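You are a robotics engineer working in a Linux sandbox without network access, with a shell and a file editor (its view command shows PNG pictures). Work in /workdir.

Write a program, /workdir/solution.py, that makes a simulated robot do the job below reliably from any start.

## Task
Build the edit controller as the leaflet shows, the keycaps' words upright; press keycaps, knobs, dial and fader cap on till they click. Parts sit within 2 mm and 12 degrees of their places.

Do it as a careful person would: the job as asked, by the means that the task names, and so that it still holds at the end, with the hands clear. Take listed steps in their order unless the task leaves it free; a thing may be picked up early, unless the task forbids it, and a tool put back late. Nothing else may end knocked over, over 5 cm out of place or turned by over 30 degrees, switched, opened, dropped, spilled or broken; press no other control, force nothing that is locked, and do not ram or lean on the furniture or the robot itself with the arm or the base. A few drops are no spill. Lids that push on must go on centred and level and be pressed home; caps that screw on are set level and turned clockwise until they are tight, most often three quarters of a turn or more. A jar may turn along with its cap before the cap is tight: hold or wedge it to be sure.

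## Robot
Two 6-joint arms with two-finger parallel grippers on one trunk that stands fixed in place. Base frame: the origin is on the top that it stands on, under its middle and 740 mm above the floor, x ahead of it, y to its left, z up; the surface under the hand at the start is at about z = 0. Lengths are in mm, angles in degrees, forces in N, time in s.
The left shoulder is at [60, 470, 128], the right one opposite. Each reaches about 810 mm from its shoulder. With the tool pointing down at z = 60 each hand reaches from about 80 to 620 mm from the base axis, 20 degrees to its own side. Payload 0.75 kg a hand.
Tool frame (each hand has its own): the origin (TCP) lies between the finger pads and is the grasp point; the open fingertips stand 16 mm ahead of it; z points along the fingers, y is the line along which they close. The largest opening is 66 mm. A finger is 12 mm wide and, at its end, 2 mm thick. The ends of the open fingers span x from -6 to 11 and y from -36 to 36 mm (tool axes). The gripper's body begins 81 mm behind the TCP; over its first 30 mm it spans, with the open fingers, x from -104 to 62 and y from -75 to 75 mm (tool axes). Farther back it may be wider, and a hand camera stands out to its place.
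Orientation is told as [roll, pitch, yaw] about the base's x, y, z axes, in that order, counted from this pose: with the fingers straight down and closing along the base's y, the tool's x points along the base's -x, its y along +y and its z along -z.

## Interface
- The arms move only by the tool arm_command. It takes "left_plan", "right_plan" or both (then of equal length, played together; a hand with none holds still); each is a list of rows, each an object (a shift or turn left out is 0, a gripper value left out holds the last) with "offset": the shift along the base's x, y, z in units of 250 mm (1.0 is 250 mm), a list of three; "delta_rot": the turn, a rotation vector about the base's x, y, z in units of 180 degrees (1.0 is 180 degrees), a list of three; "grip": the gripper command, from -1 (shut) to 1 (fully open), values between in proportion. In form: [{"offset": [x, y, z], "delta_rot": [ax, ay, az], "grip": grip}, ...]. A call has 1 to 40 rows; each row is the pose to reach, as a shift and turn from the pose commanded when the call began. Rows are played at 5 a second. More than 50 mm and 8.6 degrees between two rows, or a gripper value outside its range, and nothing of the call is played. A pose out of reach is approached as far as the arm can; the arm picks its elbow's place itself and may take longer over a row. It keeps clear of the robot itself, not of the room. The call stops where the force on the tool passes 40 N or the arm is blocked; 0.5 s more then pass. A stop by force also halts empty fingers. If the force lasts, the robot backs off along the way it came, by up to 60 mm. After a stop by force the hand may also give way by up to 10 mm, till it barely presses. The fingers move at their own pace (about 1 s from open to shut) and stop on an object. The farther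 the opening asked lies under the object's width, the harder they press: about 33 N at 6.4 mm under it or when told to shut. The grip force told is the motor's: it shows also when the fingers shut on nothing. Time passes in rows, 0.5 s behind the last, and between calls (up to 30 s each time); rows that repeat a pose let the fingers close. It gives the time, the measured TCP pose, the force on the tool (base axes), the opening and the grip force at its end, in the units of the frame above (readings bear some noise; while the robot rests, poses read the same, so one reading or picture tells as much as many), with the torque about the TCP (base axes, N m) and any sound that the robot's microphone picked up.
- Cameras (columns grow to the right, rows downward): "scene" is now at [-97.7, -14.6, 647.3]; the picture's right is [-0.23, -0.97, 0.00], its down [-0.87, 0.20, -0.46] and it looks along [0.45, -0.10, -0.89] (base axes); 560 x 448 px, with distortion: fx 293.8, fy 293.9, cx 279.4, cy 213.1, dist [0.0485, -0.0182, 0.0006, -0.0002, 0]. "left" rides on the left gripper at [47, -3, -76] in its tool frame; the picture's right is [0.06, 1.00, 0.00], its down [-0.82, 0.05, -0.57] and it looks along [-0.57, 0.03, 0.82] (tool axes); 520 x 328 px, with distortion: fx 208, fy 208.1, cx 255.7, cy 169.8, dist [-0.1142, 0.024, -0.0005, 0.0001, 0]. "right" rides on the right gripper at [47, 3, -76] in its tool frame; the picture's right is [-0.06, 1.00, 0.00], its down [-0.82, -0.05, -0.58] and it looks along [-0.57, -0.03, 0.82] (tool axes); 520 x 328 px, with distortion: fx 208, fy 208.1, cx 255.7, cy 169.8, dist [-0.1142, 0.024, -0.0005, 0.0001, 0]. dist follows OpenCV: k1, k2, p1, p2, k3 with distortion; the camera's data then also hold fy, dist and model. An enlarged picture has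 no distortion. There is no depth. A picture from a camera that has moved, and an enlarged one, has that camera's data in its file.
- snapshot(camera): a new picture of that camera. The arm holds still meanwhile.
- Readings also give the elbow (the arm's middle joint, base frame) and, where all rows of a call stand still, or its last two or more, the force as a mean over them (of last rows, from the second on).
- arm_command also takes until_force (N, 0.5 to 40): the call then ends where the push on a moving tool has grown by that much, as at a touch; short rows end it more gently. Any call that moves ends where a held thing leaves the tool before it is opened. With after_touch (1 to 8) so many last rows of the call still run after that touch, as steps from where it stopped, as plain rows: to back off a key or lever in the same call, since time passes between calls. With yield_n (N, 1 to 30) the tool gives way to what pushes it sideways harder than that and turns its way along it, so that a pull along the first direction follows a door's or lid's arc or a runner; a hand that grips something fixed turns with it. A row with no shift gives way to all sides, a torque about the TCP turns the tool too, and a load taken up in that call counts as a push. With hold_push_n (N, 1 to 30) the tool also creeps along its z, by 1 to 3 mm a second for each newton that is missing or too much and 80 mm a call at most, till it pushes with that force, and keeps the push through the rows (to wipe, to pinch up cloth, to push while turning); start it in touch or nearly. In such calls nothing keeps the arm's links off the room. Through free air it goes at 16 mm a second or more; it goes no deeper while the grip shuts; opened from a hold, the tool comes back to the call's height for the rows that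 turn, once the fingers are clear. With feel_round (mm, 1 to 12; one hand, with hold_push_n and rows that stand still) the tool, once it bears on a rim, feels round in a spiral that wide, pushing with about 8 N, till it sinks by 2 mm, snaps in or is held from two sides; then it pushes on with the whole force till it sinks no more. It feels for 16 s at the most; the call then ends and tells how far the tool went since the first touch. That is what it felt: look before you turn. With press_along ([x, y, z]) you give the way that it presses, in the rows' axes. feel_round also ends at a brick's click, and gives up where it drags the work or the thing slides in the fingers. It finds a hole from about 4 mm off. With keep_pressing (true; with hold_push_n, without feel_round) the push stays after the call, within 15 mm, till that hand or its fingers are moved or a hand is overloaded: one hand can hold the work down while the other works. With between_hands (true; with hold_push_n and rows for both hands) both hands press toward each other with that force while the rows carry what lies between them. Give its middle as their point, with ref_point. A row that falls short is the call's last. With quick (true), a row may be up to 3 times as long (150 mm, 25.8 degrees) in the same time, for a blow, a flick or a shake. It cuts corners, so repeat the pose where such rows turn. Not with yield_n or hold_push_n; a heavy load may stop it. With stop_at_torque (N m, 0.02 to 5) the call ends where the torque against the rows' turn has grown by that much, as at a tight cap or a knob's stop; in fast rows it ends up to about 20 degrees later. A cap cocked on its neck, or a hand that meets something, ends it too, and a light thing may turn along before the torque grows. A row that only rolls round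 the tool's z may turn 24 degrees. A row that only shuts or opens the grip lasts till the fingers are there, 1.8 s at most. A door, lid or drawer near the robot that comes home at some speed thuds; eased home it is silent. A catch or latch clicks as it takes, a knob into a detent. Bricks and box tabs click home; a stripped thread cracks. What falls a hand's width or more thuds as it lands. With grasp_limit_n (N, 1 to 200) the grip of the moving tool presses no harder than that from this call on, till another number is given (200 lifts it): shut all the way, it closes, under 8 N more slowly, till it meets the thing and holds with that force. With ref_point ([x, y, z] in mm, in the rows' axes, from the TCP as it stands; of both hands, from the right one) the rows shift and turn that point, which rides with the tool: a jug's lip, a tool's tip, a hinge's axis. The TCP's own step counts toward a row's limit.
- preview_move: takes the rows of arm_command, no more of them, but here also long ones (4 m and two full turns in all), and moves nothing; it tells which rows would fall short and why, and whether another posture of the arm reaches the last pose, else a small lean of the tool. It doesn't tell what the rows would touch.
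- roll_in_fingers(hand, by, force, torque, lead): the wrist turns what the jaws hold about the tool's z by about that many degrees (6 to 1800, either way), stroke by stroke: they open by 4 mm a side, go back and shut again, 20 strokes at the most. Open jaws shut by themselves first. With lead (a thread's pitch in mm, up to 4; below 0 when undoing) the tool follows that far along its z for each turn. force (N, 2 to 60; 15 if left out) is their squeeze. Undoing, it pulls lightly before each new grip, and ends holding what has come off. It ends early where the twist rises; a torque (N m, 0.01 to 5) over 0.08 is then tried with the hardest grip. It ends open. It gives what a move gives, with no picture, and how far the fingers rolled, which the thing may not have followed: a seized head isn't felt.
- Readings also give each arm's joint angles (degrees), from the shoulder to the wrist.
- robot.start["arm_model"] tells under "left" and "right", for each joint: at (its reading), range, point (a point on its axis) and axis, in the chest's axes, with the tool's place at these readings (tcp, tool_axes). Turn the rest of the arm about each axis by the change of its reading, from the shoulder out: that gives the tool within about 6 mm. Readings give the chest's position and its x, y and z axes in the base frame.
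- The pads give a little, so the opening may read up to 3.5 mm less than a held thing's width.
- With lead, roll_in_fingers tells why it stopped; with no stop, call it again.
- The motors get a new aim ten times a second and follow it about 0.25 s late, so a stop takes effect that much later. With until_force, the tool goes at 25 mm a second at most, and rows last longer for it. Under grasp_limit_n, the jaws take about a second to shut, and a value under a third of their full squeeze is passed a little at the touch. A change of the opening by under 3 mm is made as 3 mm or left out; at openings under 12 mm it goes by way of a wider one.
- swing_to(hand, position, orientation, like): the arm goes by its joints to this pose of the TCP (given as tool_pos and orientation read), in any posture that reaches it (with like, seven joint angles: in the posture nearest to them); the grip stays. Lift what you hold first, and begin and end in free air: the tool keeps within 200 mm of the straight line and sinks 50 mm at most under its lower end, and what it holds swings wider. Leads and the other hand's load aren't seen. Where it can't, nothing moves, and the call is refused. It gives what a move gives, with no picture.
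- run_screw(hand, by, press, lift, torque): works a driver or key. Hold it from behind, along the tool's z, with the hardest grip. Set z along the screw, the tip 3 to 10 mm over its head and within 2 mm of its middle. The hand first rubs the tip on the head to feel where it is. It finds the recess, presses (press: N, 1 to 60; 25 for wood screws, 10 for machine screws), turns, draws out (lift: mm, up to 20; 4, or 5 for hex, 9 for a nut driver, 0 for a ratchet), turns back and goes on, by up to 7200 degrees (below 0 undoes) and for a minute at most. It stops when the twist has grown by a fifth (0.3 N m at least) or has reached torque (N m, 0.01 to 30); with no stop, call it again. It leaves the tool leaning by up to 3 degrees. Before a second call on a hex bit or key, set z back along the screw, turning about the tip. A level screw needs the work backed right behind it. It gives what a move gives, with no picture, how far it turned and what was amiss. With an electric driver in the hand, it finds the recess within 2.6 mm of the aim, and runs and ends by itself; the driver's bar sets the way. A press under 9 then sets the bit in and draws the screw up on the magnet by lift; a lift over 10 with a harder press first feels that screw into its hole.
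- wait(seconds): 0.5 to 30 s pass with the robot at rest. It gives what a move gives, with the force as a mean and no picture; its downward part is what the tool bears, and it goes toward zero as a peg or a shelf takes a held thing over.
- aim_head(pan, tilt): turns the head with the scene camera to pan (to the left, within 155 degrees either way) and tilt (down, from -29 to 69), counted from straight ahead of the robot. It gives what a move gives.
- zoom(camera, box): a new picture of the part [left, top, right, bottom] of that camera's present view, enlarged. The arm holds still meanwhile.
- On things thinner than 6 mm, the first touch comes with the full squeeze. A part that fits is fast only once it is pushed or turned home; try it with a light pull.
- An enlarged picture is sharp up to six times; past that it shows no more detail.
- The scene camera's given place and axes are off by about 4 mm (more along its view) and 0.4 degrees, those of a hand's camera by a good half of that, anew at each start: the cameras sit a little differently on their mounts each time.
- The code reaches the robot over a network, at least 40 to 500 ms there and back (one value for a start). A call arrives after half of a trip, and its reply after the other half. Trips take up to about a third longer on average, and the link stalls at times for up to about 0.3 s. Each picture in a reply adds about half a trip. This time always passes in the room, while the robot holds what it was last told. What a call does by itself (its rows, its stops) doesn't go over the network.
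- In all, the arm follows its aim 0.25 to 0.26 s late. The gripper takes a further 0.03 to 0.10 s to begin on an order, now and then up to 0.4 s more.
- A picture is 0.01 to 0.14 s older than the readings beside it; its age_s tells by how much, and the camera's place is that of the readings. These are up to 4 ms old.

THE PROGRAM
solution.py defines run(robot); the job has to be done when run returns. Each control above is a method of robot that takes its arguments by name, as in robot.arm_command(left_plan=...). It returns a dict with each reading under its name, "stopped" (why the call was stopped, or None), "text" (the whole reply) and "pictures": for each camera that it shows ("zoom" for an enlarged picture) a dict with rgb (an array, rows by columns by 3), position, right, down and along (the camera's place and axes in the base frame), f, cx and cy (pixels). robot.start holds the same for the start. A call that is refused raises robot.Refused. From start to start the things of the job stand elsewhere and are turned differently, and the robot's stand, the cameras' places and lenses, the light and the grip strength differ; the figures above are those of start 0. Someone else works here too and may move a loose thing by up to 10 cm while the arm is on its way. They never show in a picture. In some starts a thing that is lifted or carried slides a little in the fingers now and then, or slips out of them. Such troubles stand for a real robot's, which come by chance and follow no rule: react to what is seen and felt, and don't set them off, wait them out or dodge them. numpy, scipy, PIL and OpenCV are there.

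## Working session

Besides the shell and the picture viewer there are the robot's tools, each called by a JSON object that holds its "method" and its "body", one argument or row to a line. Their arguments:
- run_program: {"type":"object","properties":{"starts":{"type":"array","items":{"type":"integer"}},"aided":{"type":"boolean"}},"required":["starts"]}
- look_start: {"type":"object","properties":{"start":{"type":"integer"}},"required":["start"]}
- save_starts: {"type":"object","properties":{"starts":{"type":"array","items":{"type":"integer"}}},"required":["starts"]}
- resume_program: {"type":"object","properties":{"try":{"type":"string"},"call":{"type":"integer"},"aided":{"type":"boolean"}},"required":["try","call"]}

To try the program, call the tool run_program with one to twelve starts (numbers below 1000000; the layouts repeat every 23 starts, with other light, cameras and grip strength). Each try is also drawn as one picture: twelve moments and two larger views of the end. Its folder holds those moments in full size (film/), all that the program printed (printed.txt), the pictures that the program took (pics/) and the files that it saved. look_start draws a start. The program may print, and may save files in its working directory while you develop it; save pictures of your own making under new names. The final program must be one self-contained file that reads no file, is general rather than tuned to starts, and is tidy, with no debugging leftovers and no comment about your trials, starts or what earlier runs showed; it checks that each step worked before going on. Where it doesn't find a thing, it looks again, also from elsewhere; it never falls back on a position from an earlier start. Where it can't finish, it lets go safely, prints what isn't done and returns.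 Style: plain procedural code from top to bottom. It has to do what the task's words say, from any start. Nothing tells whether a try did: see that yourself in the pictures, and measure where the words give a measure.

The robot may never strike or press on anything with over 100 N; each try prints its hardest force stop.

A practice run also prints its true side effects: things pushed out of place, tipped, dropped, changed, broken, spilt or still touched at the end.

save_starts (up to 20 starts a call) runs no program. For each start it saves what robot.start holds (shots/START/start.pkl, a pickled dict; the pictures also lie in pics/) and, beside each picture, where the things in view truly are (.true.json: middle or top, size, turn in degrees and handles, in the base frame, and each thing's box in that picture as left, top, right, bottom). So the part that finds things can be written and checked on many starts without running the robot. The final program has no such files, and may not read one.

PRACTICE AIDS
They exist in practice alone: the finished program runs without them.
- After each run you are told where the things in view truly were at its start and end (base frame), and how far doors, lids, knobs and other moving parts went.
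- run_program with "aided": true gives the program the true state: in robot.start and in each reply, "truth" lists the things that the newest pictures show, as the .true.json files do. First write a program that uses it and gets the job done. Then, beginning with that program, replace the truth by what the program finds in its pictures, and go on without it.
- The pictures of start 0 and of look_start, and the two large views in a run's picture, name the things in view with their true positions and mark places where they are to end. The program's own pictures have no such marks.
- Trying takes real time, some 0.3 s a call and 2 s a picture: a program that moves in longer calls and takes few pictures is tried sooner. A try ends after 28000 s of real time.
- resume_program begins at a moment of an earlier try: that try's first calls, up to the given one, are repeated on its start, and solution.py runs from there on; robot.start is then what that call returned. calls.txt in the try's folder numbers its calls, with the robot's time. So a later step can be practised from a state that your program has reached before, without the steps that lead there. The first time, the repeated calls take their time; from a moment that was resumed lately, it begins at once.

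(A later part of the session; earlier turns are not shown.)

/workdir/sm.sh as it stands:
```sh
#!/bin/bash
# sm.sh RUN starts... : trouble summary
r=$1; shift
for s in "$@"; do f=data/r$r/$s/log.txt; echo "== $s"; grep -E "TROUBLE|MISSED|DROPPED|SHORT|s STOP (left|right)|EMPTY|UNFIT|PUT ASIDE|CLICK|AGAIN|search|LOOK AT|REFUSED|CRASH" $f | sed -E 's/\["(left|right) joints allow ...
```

{"method": "run_program", "body": {
  "starts": [112,135,109,132,111,107,110,106,119,101,118,113]
}}

```text
start 112: the program ran to its end; ended at 1036 s after 631 calls; force stops 0; side effects: none; picture: runs/026_start112/film.png
truly, at the start (base frame, mm): controller case middle [228.0, -56.0, 37.0], turned 138.0 degrees; key switch middle [245.0, 115.0, 28.0], turned 18.0 degrees; key switch middle [262.0, 243.0, 28.0], turned -23.0 degrees; key switch middle [212.0, 104.0, 28.0], turned 87.0 degrees; key switch middle [141.0, 147.0, 9.0], turned -116.0 degrees; key switch middle [235.0, 170.0, 28.0], turned -76.0 degrees; key switch middle [274.0, 153.0, 28.0], turned -71.0 degrees; shuttle ring middle [350.0, -250.0, 21.0], turned -90.0 degrees; keycap middle [273.0, -295.0, 22.0], turned -99.0 degrees; keycap middle [195.0, -231.0, 22.0], turned 48.0 degrees; keycap middle [273.0, -355.0, 22.0], turned -85.0 degrees; keycap middle [197.0, -351.0, 22.0], turned 72.0 degrees; keycap middle [290.0, -227.0, 22.0], turned 120.0 degrees; keycap middle [215.0, -295.0, 22.0], turned -94.0 degrees; jog dial middle [346.0, -361.0, 25.0], turned 174.0 degrees; encoder knob middle [321.0, 158.0, 24.0], turned -28.0 degrees
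truly, at the end (base frame, mm): controller case middle [225.0, -57.0, 37.0], turned 138.0 degrees; key switch middle [254.0, -120.0, 48.0], turned 138.0 degrees; key switch middle [289.0, -82.0, 50.0], turned -42.0 degrees; key switch middle [316.0, -106.0, 51.0], turned 138.0 degrees; key switch middle [281.0, -144.0, 49.0], turned 137.0 degrees; shuttle ring middle [176.0, 15.0, 47.0], turned -71.0 degrees; keycap middle [280.0, -144.0, 63.0], turned 137.0 degrees; keycap middle [254.0, -120.0, 62.0], turned 138.0 degrees; keycap middle [227.0, -96.0, 61.0], turned 137.0 degrees; keycap middle [315.0, -106.0, 65.0], turned 138.0 degrees; keycap middle [288.0, -82.0, 64.0], turned 138.0 degrees; keycap middle [262.0, -58.0, 63.0], turned 138.0 degrees; jog dial middle [176.0, 16.0, 57.0], turned -166.0 degrees; encoder knob middle [115.0, -17.0, 47.0], turned -63.0 degrees; encoder knob middle [148.0, -47.0, 49.0], turned 46.0 degrees; fader cap middle [206.0, -51.0, 51.0], turned -43.0 degrees
All parts are mounted.
618 1031s END 17

start 135: the program ran to its end; ended at 890 s after 611 calls; force stops 1, the hardest at 40 N; side effects: none; picture: runs/026_start135/film.png
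truly, at the start (base frame, mm): controller case middle [228.0, -56.0, 37.0], turned 138.0 degrees; key switch middle [245.0, 115.0, 28.0], turned 18.0 degrees; key switch middle [262.0, 243.0, 28.0], turned -23.0 degrees; key switch middle [212.0, 104.0, 28.0], turned 87.0 degrees; key switch middle [141.0, 147.0, 9.0], turned -116.0 degrees; key switch middle [235.0, 170.0, 28.0], turned -76.0 degrees; key switch middle [274.0, 153.0, 28.0], turned -71.0 degrees; shuttle ring middle [350.0, -250.0, 21.0], turned -90.0 degrees; keycap middle [273.0, -295.0, 22.0], turned -99.0 degrees; keycap middle [195.0, -231.0, 22.0], turned 48.0 degrees; keycap middle [273.0, -355.0, 22.0], turned -85.0 degrees; keycap middle [197.0, -351.0, 22.0], turned 72.0 degrees; keycap middle [290.0, -227.0, 22.0], turned 120.0 degrees; keycap middle [215.0, -295.0, 22.0], turned -94.0 degrees; jog dial middle [346.0, -361.0, 25.0], turned 174.0 degrees; encoder knob middle [321.0, 158.0, 24.0], turned -28.0 degrees
truly, at the end (base frame, mm): controller case middle [226.0, -57.0, 37.0], turned 138.0 degrees; key switch middle [316.0, -105.0, 51.0], turned -42.0 degrees; key switch middle [255.0, -120.0, 48.0], turned -132.0 degrees; key switch middle [228.0, -95.0, 47.0], turned -43.0 degrees; key switch middle [290.0, -81.0, 50.0], turned -132.0 degrees; key switch middle [282.0, -144.0, 49.0], turned -132.0 degrees; shuttle ring middle [176.0, 15.0, 47.0], turned -74.0 degrees; keycap middle [281.0, -144.0, 63.0], turned 138.0 degrees; keycap middle [254.0, -120.0, 62.0], turned 138.0 degrees; keycap middle [228.0, -96.0, 61.0], turned 137.0 degrees; keycap middle [316.0, -106.0, 65.0], turned 138.0 degrees; keycap middle [289.0, -82.0, 64.0], turned 138.0 degrees; keycap middle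 [262.0, -57.0, 63.0], turned 138.0 degrees; jog dial middle [176.0, 16.0, 57.0], turned -172.0 degrees; encoder knob middle [115.0, -18.0, 47.0], turned -69.0 degrees; encoder knob middle [148.0, -47.0, 49.0], turned 48.0 degrees
All parts are mounted.
598 888s END 17

start 109: the program ran to its end; ended at 848 s after 591 calls; force stops 0; side effects: none; picture: runs/026_start109/film.png
truly, at the start (base frame, mm): controller case middle [244.0, -32.0, 37.0], turned 147.0 degrees; key switch middle [219.0, 158.0, 28.0], turned -109.0 degrees; key switch middle [156.0, 196.0, 9.0], turned 79.0 degrees; key switch middle [216.0, 216.0, 28.0], turned 91.0 degrees; key switch middle [273.0, 135.0, 28.0], turned -75.0 degrees; key switch middle [273.0, 195.0, 28.0], turned -96.0 degrees; key switch middle [234.0, 258.0, 28.0], turned -164.0 degrees; shuttle ring middle [350.0, -250.0, 21.0], turned -90.0 degrees; keycap middle [275.0, -274.0, 22.0], turned 84.0 degrees; keycap middle [196.0, -244.0, 22.0], turned -110.0 degrees; keycap middle [285.0, -360.0, 22.0], turned -165.0 degrees; keycap middle [241.0, -332.0, 22.0], turned 149.0 degrees; keycap middle [332.0, -190.0, 22.0], turned -55.0 degrees; keycap middle [214.0, -195.0, 22.0], turned -118.0 degrees; jog dial middle [349.0, -312.0, 25.0], turned 87.0 degrees; encoder knob middle [324.0, 129.0, 24.0], turned 85.0 degrees
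truly, at the end (base frame, mm): controller case middle [242.0, -33.0, 37.0], turned 147.0 degrees; key switch middle [339.0, -67.0, 50.0], turned 147.0 degrees; key switch middle [251.0, -71.0, 47.0], turned 57.0 degrees; key switch middle [311.0, -110.0, 48.0], turned -123.0 degrees; key switch middle [309.0, -47.0, 49.0], turned -123.0 degrees; key switch middle [281.0, -91.0, 47.0], turned 147.0 degrees; shuttle ring middle [183.0, 31.0, 47.0], turned -64.0 degrees; keycap middle [310.0, -110.0, 62.0], turned 146.0 degrees; keycap middle [280.0, -91.0, 62.0], turned 147.0 degrees; keycap middle [250.0, -71.0, 61.0], turned 147.0 degrees; keycap middle [339.0, -67.0, 64.0], turned 147.0 degrees; keycap middle [309.0, -47.0, 64.0], turned 147.0 degrees; keycap middle [279.0, -28.0, 63.0], turned 146.0 degrees; jog dial middle [183.0, 32.0, 57.0], turned 116.0 degrees; encoder knob middle [127.0, -11.0, 49.0], turned 52.0 degrees; encoder knob middle [164.0, -35.0, 50.0], turned -160.0 degrees
All parts are mounted.
578 847s END 17

start 132: the program ran to its end; ended at 1079 s after 649 calls; force stops 0; side effects: none; picture: runs/026_start132/film.png
truly, at the start (base frame, mm): controller case middle [244.0, -32.0, 37.0], turned 147.0 degrees; key switch middle [219.0, 158.0, 28.0], turned -109.0 degrees; key switch middle [156.0, 196.0, 9.0], turned 79.0 degrees; key switch middle [216.0, 216.0, 28.0], turned 91.0 degrees; key switch middle [273.0, 135.0, 28.0], turned -75.0 degrees; key switch middle [273.0, 195.0, 28.0], turned -96.0 degrees; key switch middle [234.0, 258.0, 28.0], turned -164.0 degrees; shuttle ring middle [350.0, -250.0, 21.0], turned -90.0 degrees; keycap middle [275.0, -274.0, 22.0], turned 84.0 degrees; keycap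 middle [196.0, -244.0, 22.0], turned -110.0 degrees; keycap middle [285.0, -360.0, 22.0], turned -165.0 degrees; keycap middle [241.0, -332.0, 22.0], turned 149.0 degrees; keycap middle [332.0, -190.0, 22.0], turned -55.0 degrees; keycap middle [214.0, -195.0, 22.0], turned -118.0 degrees; jog dial middle [349.0, -312.0, 25.0], turned 87.0 degrees; encoder knob middle [324.0, 129.0, 24.0], turned 85.0 degrees
truly, at the end (base frame, mm): controller case middle [242.0, -33.0, 37.0], turned 147.0 degrees; key switch middle [339.0, -67.0, 50.0], turned 147.0 degrees; key switch middle [251.0, -71.0, 47.0], turned 57.0 degrees; key switch middle [310.0, -110.0, 48.0], turned -123.0 degrees; key switch middle [309.0, -47.0, 49.0], turned -123.0 degrees; key switch middle [281.0, -91.0, 47.0], turned 147.0 degrees; shuttle ring middle [182.0, 31.0, 47.0], turned -65.0 degrees; keycap middle [310.0, -110.0, 62.0], turned 147.0 degrees; keycap middle [280.0, -91.0, 62.0], turned 147.0 degrees; keycap middle [250.0, -71.0, 61.0], turned 147.0 degrees; keycap middle [339.0, -67.0, 64.0], turned 147.0 degrees; keycap middle [309.0, -47.0, 64.0], turned 146.0 degrees; keycap middle [279.0, -27.0, 63.0], turned 147.0 degrees; jog dial middle [182.0, 32.0, 57.0], turned 115.0 degrees; encoder knob middle [127.0, -11.0, 49.0], turned 54.0 degrees; encoder knob middle [164.0, -35.0, 50.0], turned -159.0 degrees
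All parts are mounted.
636 1075s END 17

start 111: the program ran to its end; ended at 1041 s after 666 calls; force stops 0; side effects: none; picture: runs/026_start111/film.png
truly, at the start (base frame, mm): controller case middle [237.0, -41.0, 37.0], turned 137.0 degrees; key switch middle [153.0, 197.0, 9.0], turned 69.0 degrees; key switch middle [232.0, 122.0, 28.0], turned -141.0 degrees; key switch middle [220.0, 267.0, 28.0], turned 127.0 degrees; key switch middle [272.0, 151.0, 28.0], turned -6.0 degrees; key switch middle [273.0, 195.0, 28.0], turned -96.0 degrees; key switch middle [291.0, 255.0, 28.0], turned 22.0 degrees; shuttle ring middle [350.0, -250.0, 21.0], turned -90.0 degrees; keycap middle [273.0, -295.0, 22.0], turned -99.0 degrees; keycap middle [215.0, -235.0, 22.0], turned -78.0 degrees; keycap middle [273.0, -355.0, 22.0], turned -85.0 degrees; keycap middle [196.0, -355.0, 22.0], turned 63.0 degrees; keycap middle [273.0, -235.0, 22.0], turned -82.0 degrees; keycap middle [215.0, -295.0, 22.0], turned -94.0 degrees; jog dial middle [342.0, -340.0, 25.0], turned -90.0 degrees; encoder knob middle [236.0, 192.0, 24.0], turned 31.0 degrees
truly, at the end (base frame, mm): controller case middle [237.0, -41.0, 37.0], turned 137.0 degrees; key switch middle [265.0, -104.0, 47.0], turned 136.0 degrees; key switch middle [292.0, -129.0, 47.0], turned 47.0 degrees; key switch middle [239.0, -80.0, 47.0], turned -43.0 degrees; key switch middle [327.0, -91.0, 47.0], turned -133.0 degrees; key switch middle [301.0, -66.0, 47.0], turned -44.0 degrees; shuttle ring middle [350.0, -250.0, 21.0], turned -90.0 degrees; keycap middle [292.0, -129.0, 61.0], turned 136.0 degrees; keycap middle [265.0, -104.0, 61.0], turned 136.0 degrees; keycap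 middle [239.0, -80.0, 61.0], turned 137.0 degrees; keycap middle [327.0, -91.0, 61.0], turned 136.0 degrees; keycap middle [301.0, -66.0, 61.0], turned 136.0 degrees; keycap middle [275.0, -42.0, 61.0], turned 136.0 degrees; jog dial middle [342.0, -340.0, 25.0], turned -90.0 degrees; encoder knob middle [236.0, 192.0, 24.0], turned 31.0 degrees; encoder knob middle [335.0, 195.0, 24.0], turned -90.0 degrees
Not mounted: fader cap, knob, knob, shuttle ring, jog dial
653 1039s END 12

start 107: the program ran to its end; ended at 1052 s after 617 calls; force stops 0; side effects: none; picture: runs/026_start107/film.png
truly, at the start (base frame, mm): controller case middle [219.0, -65.0, 35.0], turned -150.0 degrees; key switch middle [121.0, 89.0, 9.0], turned -153.0 degrees; key switch middle [147.0, 186.0, 9.0], turned -60.0 degrees; key switch middle [242.0, 261.0, 28.0], turned 55.0 degrees; key switch middle [226.0, 175.0, 28.0], turned 170.0 degrees; key switch middle [234.0, 101.0, 28.0], turned 29.0 degrees; key switch middle [350.0, 91.0, 28.0], turned -102.0 degrees; shuttle ring middle [350.0, -250.0, 21.0], turned -90.0 degrees; keycap middle [273.0, -295.0, 22.0], turned -99.0 degrees; keycap middle [199.0, -218.0, 22.0], turned 108.0 degrees; keycap middle [235.0, -349.0, 22.0], turned 45.0 degrees; keycap middle [173.0, -376.0, 12.0], turned -73.0 degrees; keycap middle [273.0, -235.0, 22.0], turned -82.0 degrees; keycap middle [215.0, -295.0, 22.0], turned -94.0 degrees; jog dial middle [342.0, -340.0, 25.0], turned -90.0 degrees; encoder knob middle [343.0, 254.0, 24.0], turned 104.0 degrees
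truly, at the end (base frame, mm): controller case middle [217.0, -67.0, 34.0], turned -149.0 degrees; key switch middle [290.0, 6.0, 48.0], turned 31.0 degrees; key switch middle [285.0, -57.0, 47.0], turned 31.0 degrees; shuttle ring middle [132.0, -91.0, 43.0], turned -56.0 degrees; keycap middle [315.0, -38.0, 63.0], turned -150.0 degrees; keycap middle [284.0, -57.0, 61.0], turned -149.0 degrees; keycap middle [253.0, -75.0, 60.0], turned -149.0 degrees; keycap middle [289.0, 6.0, 62.0], turned -150.0 degrees; keycap middle [258.0, -12.0, 61.0], turned -150.0 degrees; keycap middle [227.0, -30.0, 59.0], turned -150.0 degrees; jog dial middle [132.0, -91.0, 53.0], turned -32.0 degrees; encoder knob middle [146.0, -159.0, 48.0], turned 62.0 degrees; encoder knob middle [184.0, -137.0, 49.0], turned 55.0 degrees; fader cap middle [205.0, -83.0, 50.0], turned 30.0 degrees; edit controller leaflet middle [589.0, -368.0, 133.0], turned -98.0 degrees
All parts are mounted.
604 1048s END 17

start 110: the program ran to its end; ended at 1194 s after 659 calls; force stops 0; side effects: none; picture: runs/026_start110/film.png
truly, at the start (base frame, mm): controller case middle [200.0, -57.0, 34.0], turned -132.0 degrees; key switch middle [225.0, 159.0, 28.0], turned -98.0 degrees; key switch middle [226.0, 127.0, 28.0], turned 95.0 degrees; key switch middle [166.0, 121.0, 9.0], turned -112.0 degrees; key switch middle [273.0, 135.0, 28.0], turned -75.0 degrees; key switch middle [324.0, 143.0, 28.0], turned -66.0 degrees; key switch middle [286.0, 247.0, 28.0], turned -96.0 degrees; shuttle ring middle [350.0, -250.0, 21.0], turned -90.0 degrees; keycap middle [273.0, -295.0, 22.0], turned -99.0 degrees; keycap middle [215.0, -235.0, 22.0], turned -78.0 degrees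; keycap middle [273.0, -355.0, 22.0], turned -85.0 degrees; keycap middle [169.0, -353.0, 12.0], turned -100.0 degrees; keycap middle [273.0, -235.0, 22.0], turned -82.0 degrees; keycap middle [215.0, -295.0, 22.0], turned -94.0 degrees; jog dial middle [345.0, -366.0, 25.0], turned 135.0 degrees; encoder knob middle [199.0, 198.0, 24.0], turned 131.0 degrees
truly, at the end (base frame, mm): controller case middle [196.0, -56.0, 34.0], turned -132.0 degrees; key switch middle [256.0, -26.0, 51.0], turned -42.0 degrees; key switch middle [242.0, 36.0, 49.0], turned 138.0 degrees; key switch middle [194.0, -18.0, 45.0], turned -42.0 degrees; key switch middle [280.0, 1.0, 53.0], turned -42.0 degrees; key switch middle [218.0, 9.0, 47.0], turned -42.0 degrees; key switch middle [233.0, -53.0, 48.0], turned -132.0 degrees; shuttle ring middle [122.0, -106.0, 39.0], turned -75.0 degrees; keycap middle [279.0, 1.0, 67.0], turned -131.0 degrees; keycap middle [255.0, -26.0, 65.0], turned -131.0 degrees; keycap middle [231.0, -53.0, 62.0], turned -132.0 degrees; keycap middle [240.0, 36.0, 63.0], turned -132.0 degrees; keycap middle [216.0, 9.0, 61.0], turned -132.0 degrees; keycap middle [193.0, -18.0, 59.0], turned -132.0 degrees; jog dial middle [122.0, -105.0, 49.0], turned -172.0 degrees; encoder knob middle [185.0, -133.0, 49.0], turned 129.0 degrees
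All parts are mounted.
646 1188s END 17

start 106: the program ran to its end; ended at 910 s after 590 calls; force stops 0; side effects: none; picture: runs/026_start106/film.png
truly, at the start (base frame, mm): controller case middle [179.0, -58.0, 32.0], turned -93.0 degrees; key switch middle [150.0, 133.0, 9.0], turned 93.0 degrees; key switch middle [218.0, 176.0, 28.0], turned -29.0 degrees; key switch middle [245.0, 257.0, 28.0], turned -77.0 degrees; key switch middle [342.0, -111.0, 28.0], turned -75.0 degrees; key switch middle [262.0, 200.0, 28.0], turned 138.0 degrees; key switch middle [302.0, 245.0, 28.0], turned -153.0 degrees; shuttle ring middle [350.0, -250.0, 21.0], turned -90.0 degrees; keycap middle [332.0, -162.0, 22.0], turned -164.0 degrees; keycap middle [306.0, -47.0, 22.0], turned 104.0 degrees; keycap middle [217.0, -241.0, 22.0], turned 94.0 degrees; keycap middle [280.0, -300.0, 22.0], turned -136.0 degrees; keycap middle [273.0, -235.0, 22.0], turned -82.0 degrees; keycap middle [192.0, -327.0, 22.0], turned -13.0 degrees; jog dial middle [342.0, -340.0, 25.0], turned -90.0 degrees; encoder knob middle [318.0, 112.0, 24.0], turned 139.0 degrees
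truly, at the end (base frame, mm): controller case middle [175.0, -57.0, 31.0], turned -92.0 degrees; key switch middle [202.0, 41.0, 46.0], turned 178.0 degrees; shuttle ring middle [149.0, -141.0, 39.0], turned -62.0 degrees; keycap middle [200.0, 41.0, 60.0], turned -92.0 degrees; keycap middle [199.0, 6.0, 60.0], turned -92.0 degrees; keycap middle [198.0, -30.0, 60.0], turned -92.0 degrees; keycap middle [149.0, 43.0, 52.0], turned -92.0 degrees; keycap middle [148.0, 7.0, 52.0], turned -92.0 degrees; keycap middle [146.0, -29.0, 52.0], turned -92.0 degrees; jog dial middle [147.0, -142.0, 49.0], turned -33.0 degrees; encoder knob middle [213.0, -167.0, 54.0], turned 142.0 degrees; encoder knob middle [214.0, -123.0, 54.0], turned 98.0 degrees; fader cap middle [180.0, -76.0, 48.0], turned -93.0 degrees; edit controller leaflet middle [556.0, -407.0, 133.0], turned -89.0 degrees
All parts are mounted.
577 907s END 17

start 119: the program ran to its end; ended at 1072 s after 651 calls; force stops 0; side effects: none; picture: runs/026_start119/film.png
truly, at the start (base frame, mm): controller case middle [219.0, -38.0, 37.0], turned 126.0 degrees; key switch middle [228.0, 156.0, 28.0], turned -46.0 degrees; key switch middle [219.0, 220.0, 28.0], turned -128.0 degrees; key switch middle [215.0, 255.0, 28.0], turned -86.0 degrees; key switch middle [273.0, 135.0, 28.0], turned -75.0 degrees; key switch middle [131.0, 154.0, 9.0], turned 21.0 degrees; key switch middle [283.0, 227.0, 28.0], turned -134.0 degrees; shuttle ring middle [350.0, -250.0, 21.0], turned -90.0 degrees; keycap middle [243.0, -312.0, 22.0], turned 27.0 degrees; keycap middle [231.0, -219.0, 22.0], turned 168.0 degrees; keycap middle [273.0, -355.0, 22.0], turned -85.0 degrees; keycap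 middle [215.0, -355.0, 22.0], turned -104.0 degrees; keycap middle [273.0, -235.0, 22.0], turned -82.0 degrees; keycap middle [202.0, -263.0, 22.0], turned -140.0 degrees; jog dial middle [320.0, -350.0, 25.0], turned -171.0 degrees; encoder knob middle [282.0, 185.0, 24.0], turned -59.0 degrees
truly, at the end (base frame, mm): controller case middle [218.0, -38.0, 37.0], turned 125.0 degrees; key switch middle [255.0, -135.0, 47.0], turned -145.0 degrees; key switch middle [276.0, -75.0, 47.0], turned 125.0 degrees; key switch middle [297.0, -105.0, 47.0], turned -145.0 degrees; key switch middle [213.0, -76.0, 47.0], turned 35.0 degrees; key switch middle [234.0, -105.0, 47.0], turned 125.0 degrees; shuttle ring middle [187.0, 43.0, 48.0], turned -23.0 degrees; keycap middle [255.0, -135.0, 61.0], turned 125.0 degrees; keycap middle [234.0, -105.0, 61.0], turned 125.0 degrees; keycap middle [213.0, -76.0, 61.0], turned 125.0 degrees; keycap middle [297.0, -105.0, 61.0], turned 125.0 degrees; keycap middle [276.0, -75.0, 61.0], turned 125.0 degrees; keycap middle [256.0, -46.0, 61.0], turned 125.0 degrees; jog dial middle [187.0, 44.0, 58.0], turned -109.0 degrees; encoder knob middle [145.0, -11.0, 53.0], turned -71.0 degrees; encoder knob middle [120.0, 25.0, 53.0], turned -96.0 degrees
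All parts are mounted.
638 1069s END 17

start 101: the program ran to its end; ended at 1318 s after 707 calls; force stops 0; side effects: none; picture: runs/026_start101/film.png
truly, at the start (base frame, mm): controller case middle [228.0, -61.0, 37.0], turned 46.0 degrees; key switch middle [215.0, 135.0, 28.0], turned -83.0 degrees; key switch middle [212.0, 174.0, 28.0], turned 52.0 degrees; key switch middle [237.0, 232.0, 28.0], turned -165.0 degrees; key switch middle [149.0, 223.0, 9.0], turned -101.0 degrees; key switch middle [252.0, 124.0, 28.0], turned 84.0 degrees; key switch middle [273.0, 255.0, 28.0], turned -80.0 degrees; shuttle ring middle [350.0, -250.0, 21.0], turned -90.0 degrees; keycap middle [273.0, -295.0, 22.0], turned -99.0 degrees; keycap middle [215.0, -235.0, 22.0], turned -78.0 degrees; keycap middle [296.0, -348.0, 22.0], turned -3.0 degrees; keycap middle [226.0, -351.0, 22.0], turned -55.0 degrees; keycap middle [273.0, -235.0, 22.0], turned -82.0 degrees; keycap middle [215.0, -295.0, 22.0], turned -94.0 degrees; jog dial middle [350.0, -369.0, 25.0], turned 111.0 degrees; encoder knob middle [310.0, 126.0, 24.0], turned 15.0 degrees
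truly, at the end (base frame, mm): controller case middle [226.0, -63.0, 37.0], turned 46.0 degrees; key switch middle [163.0, -91.0, 47.0], turned 46.0 degrees; key switch middle [188.0, -65.0, 47.0], turned 46.0 degrees; key switch middle [176.0, -154.0, 47.0], turned -44.0 degrees; shuttle ring middle [300.0, -17.0, 48.0], turned -73.0 degrees; keycap middle [138.0, -117.0, 61.0], turned 46.0 degrees; keycap middle [163.0, -91.0, 61.0], turned 46.0 degrees; keycap middle [188.0, -65.0, 61.0], turned 46.0 degrees; keycap middle [176.0, -154.0, 61.0], turned 45.0 degrees; keycap middle [201.0, -128.0, 61.0], turned 46.0 degrees; keycap middle [226.0, -102.0, 61.0], turned 46.0 degrees; jog dial middle [301.0, -17.0, 58.0], turned 130.0 degrees; encoder knob middle [269.0, 45.0, 53.0], turned 3.0 degrees; encoder knob middle [238.0, 13.0, 53.0], turned 38.0 degrees; fader cap middle [233.0, -45.0, 52.0], turned 46.0 degrees; edit controller leaflet middle [541.0, -407.0, 133.0], turned -100.0 degrees
All parts are mounted.
694 1309s END 17

start 118: the program ran to its end; ended at 1382 s after 682 calls; force stops 0; side effects: none; picture: runs/026_start118/film.png
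truly, at the start (base frame, mm): controller case middle [232.0, -69.0, 37.0], turned 97.0 degrees; key switch middle [265.0, 240.0, 28.0], turned 152.0 degrees; key switch middle [290.0, 109.0, 28.0], turned 0.0 degrees; key switch middle [148.0, 126.0, 9.0], turned 78.0 degrees; key switch middle [344.0, 212.0, 28.0], turned 80.0 degrees; key switch middle [191.0, 208.0, 28.0], turned -73.0 degrees; key switch middle [264.0, 148.0, 28.0], turned 140.0 degrees; shuttle ring middle [350.0, -250.0, 21.0], turned -90.0 degrees; keycap middle [273.0, -295.0, 22.0], turned -99.0 degrees; keycap middle [170.0, -270.0, 12.0], turned -152.0 degrees; keycap middle [259.0, -359.0, 22.0], turned 106.0 degrees; keycap middle [215.0, -355.0, 22.0], turned -104.0 degrees; keycap middle [273.0, -235.0, 22.0], turned -82.0 degrees; keycap middle [198.0, -308.0, 22.0], turned -159.0 degrees; jog dial middle [342.0, -340.0, 25.0], turned -90.0 degrees; encoder knob middle [329.0, 114.0, 24.0], turned 178.0 degrees
truly, at the end (base frame, mm): controller case middle [232.0, -69.0, 37.0], turned 97.0 degrees; key switch middle [269.0, -166.0, 47.0], turned 97.0 degrees; key switch middle [265.0, -130.0, 47.0], turned 7.0 degrees; key switch middle [209.0, -100.0, 47.0], turned -173.0 degrees; key switch middle [217.0, -172.0, 47.0], turned 7.0 degrees; key switch middle [213.0, -136.0, 47.0], turned -173.0 degrees; shuttle ring middle [243.0, 17.0, 48.0], turned -52.0 degrees; keycap middle [217.0, -172.0, 61.0], turned 97.0 degrees; keycap middle [213.0, -136.0, 61.0], turned 97.0 degrees; keycap middle [209.0, -100.0, 61.0], turned 97.0 degrees; keycap middle [269.0, -166.0, 61.0], turned 97.0 degrees; keycap middle [265.0, -130.0, 61.0], turned 96.0 degrees; keycap middle [260.0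, -94.0, 61.0], turned 97.0 degrees; jog dial middle [243.0, 18.0, 58.0], turned -60.0 degrees; encoder knob middle [175.0, 33.0, 53.0], turned 154.0 degrees; encoder knob middle [180.0, -11.0, 53.0], turned 144.0 degrees
All parts are mounted.
669 1373s END 17

start 113: the program ran to its end; ended at 920 s after 559 calls; force stops 0; side effects: none; picture: runs/026_start113/film.png
truly, at the start (base frame, mm): controller case middle [266.0, 19.0, 35.0], turned -179.0 degrees; key switch middle [175.0, 239.0, 13.0], turned 163.0 degrees; key switch middle [212.0, 170.0, 28.0], turned 95.0 degrees; key switch middle [215.0, 255.0, 28.0], turned -86.0 degrees; key switch middle [273.0, 135.0, 28.0], turned -75.0 degrees; key switch middle [341.0, 158.0, 28.0], turned -104.0 degrees; key switch middle [286.0, 173.0, 28.0], turned 161.0 degrees; shuttle ring middle [350.0, -250.0, 21.0], turned -90.0 degrees; keycap middle [242.0, -299.0, 22.0], turned 20.0 degrees; keycap middle [172.0, -221.0, 12.0], turned -2.0 degrees; keycap middle [340.0, -134.0, 22.0], turned -87.0 degrees; keycap middle [165.0, -157.0, 12.0], turned -78.0 degrees; keycap middle [246.0, -81.0, 22.0], turned -58.0 degrees; keycap middle [267.0, -209.0, 22.0], turned 147.0 degrees; jog dial middle [338.0, -358.0, 25.0], turned -13.0 degrees; encoder knob middle [316.0, -177.0, 24.0], turned 82.0 degrees
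truly, at the end (base frame, mm): controller case middle [265.0, 19.0, 35.0], turned -179.0 degrees; key switch middle [292.0, 46.0, 46.0], turned 91.0 degrees; key switch middle [364.0, -6.0, 47.0], turned 1.0 degrees; key switch middle [364.0, 47.0, 47.0], turned -89.0 degrees; key switch middle [328.0, -6.0, 46.0], turned -89.0 degrees; key switch middle [328.0, 46.0, 46.0], turned -89.0 degrees; key switch middle [292.0, -7.0, 46.0], turned 91.0 degrees; shuttle ring middle [179.0, 40.0, 45.0], turned -53.0 degrees; keycap middle [364.0, -6.0, 61.0], turned -179.0 degrees; keycap middle [328.0, -6.0, 60.0], turned -179.0 degrees; keycap middle [292.0, -7.0, 60.0], turned -179.0 degrees; keycap middle [364.0, 47.0, 61.0], turned -180.0 degrees; keycap middle [328.0, 46.0, 60.0], turned -179.0 degrees; keycap middle [292.0, 46.0, 60.0], turned -179.0 degrees; jog dial middle [179.0, 41.0, 55.0], turned 49.0 degrees; encoder knob middle [201.0, -25.0, 50.0], turned 119.0 degrees
All parts are mounted.
546 915s END 17
```

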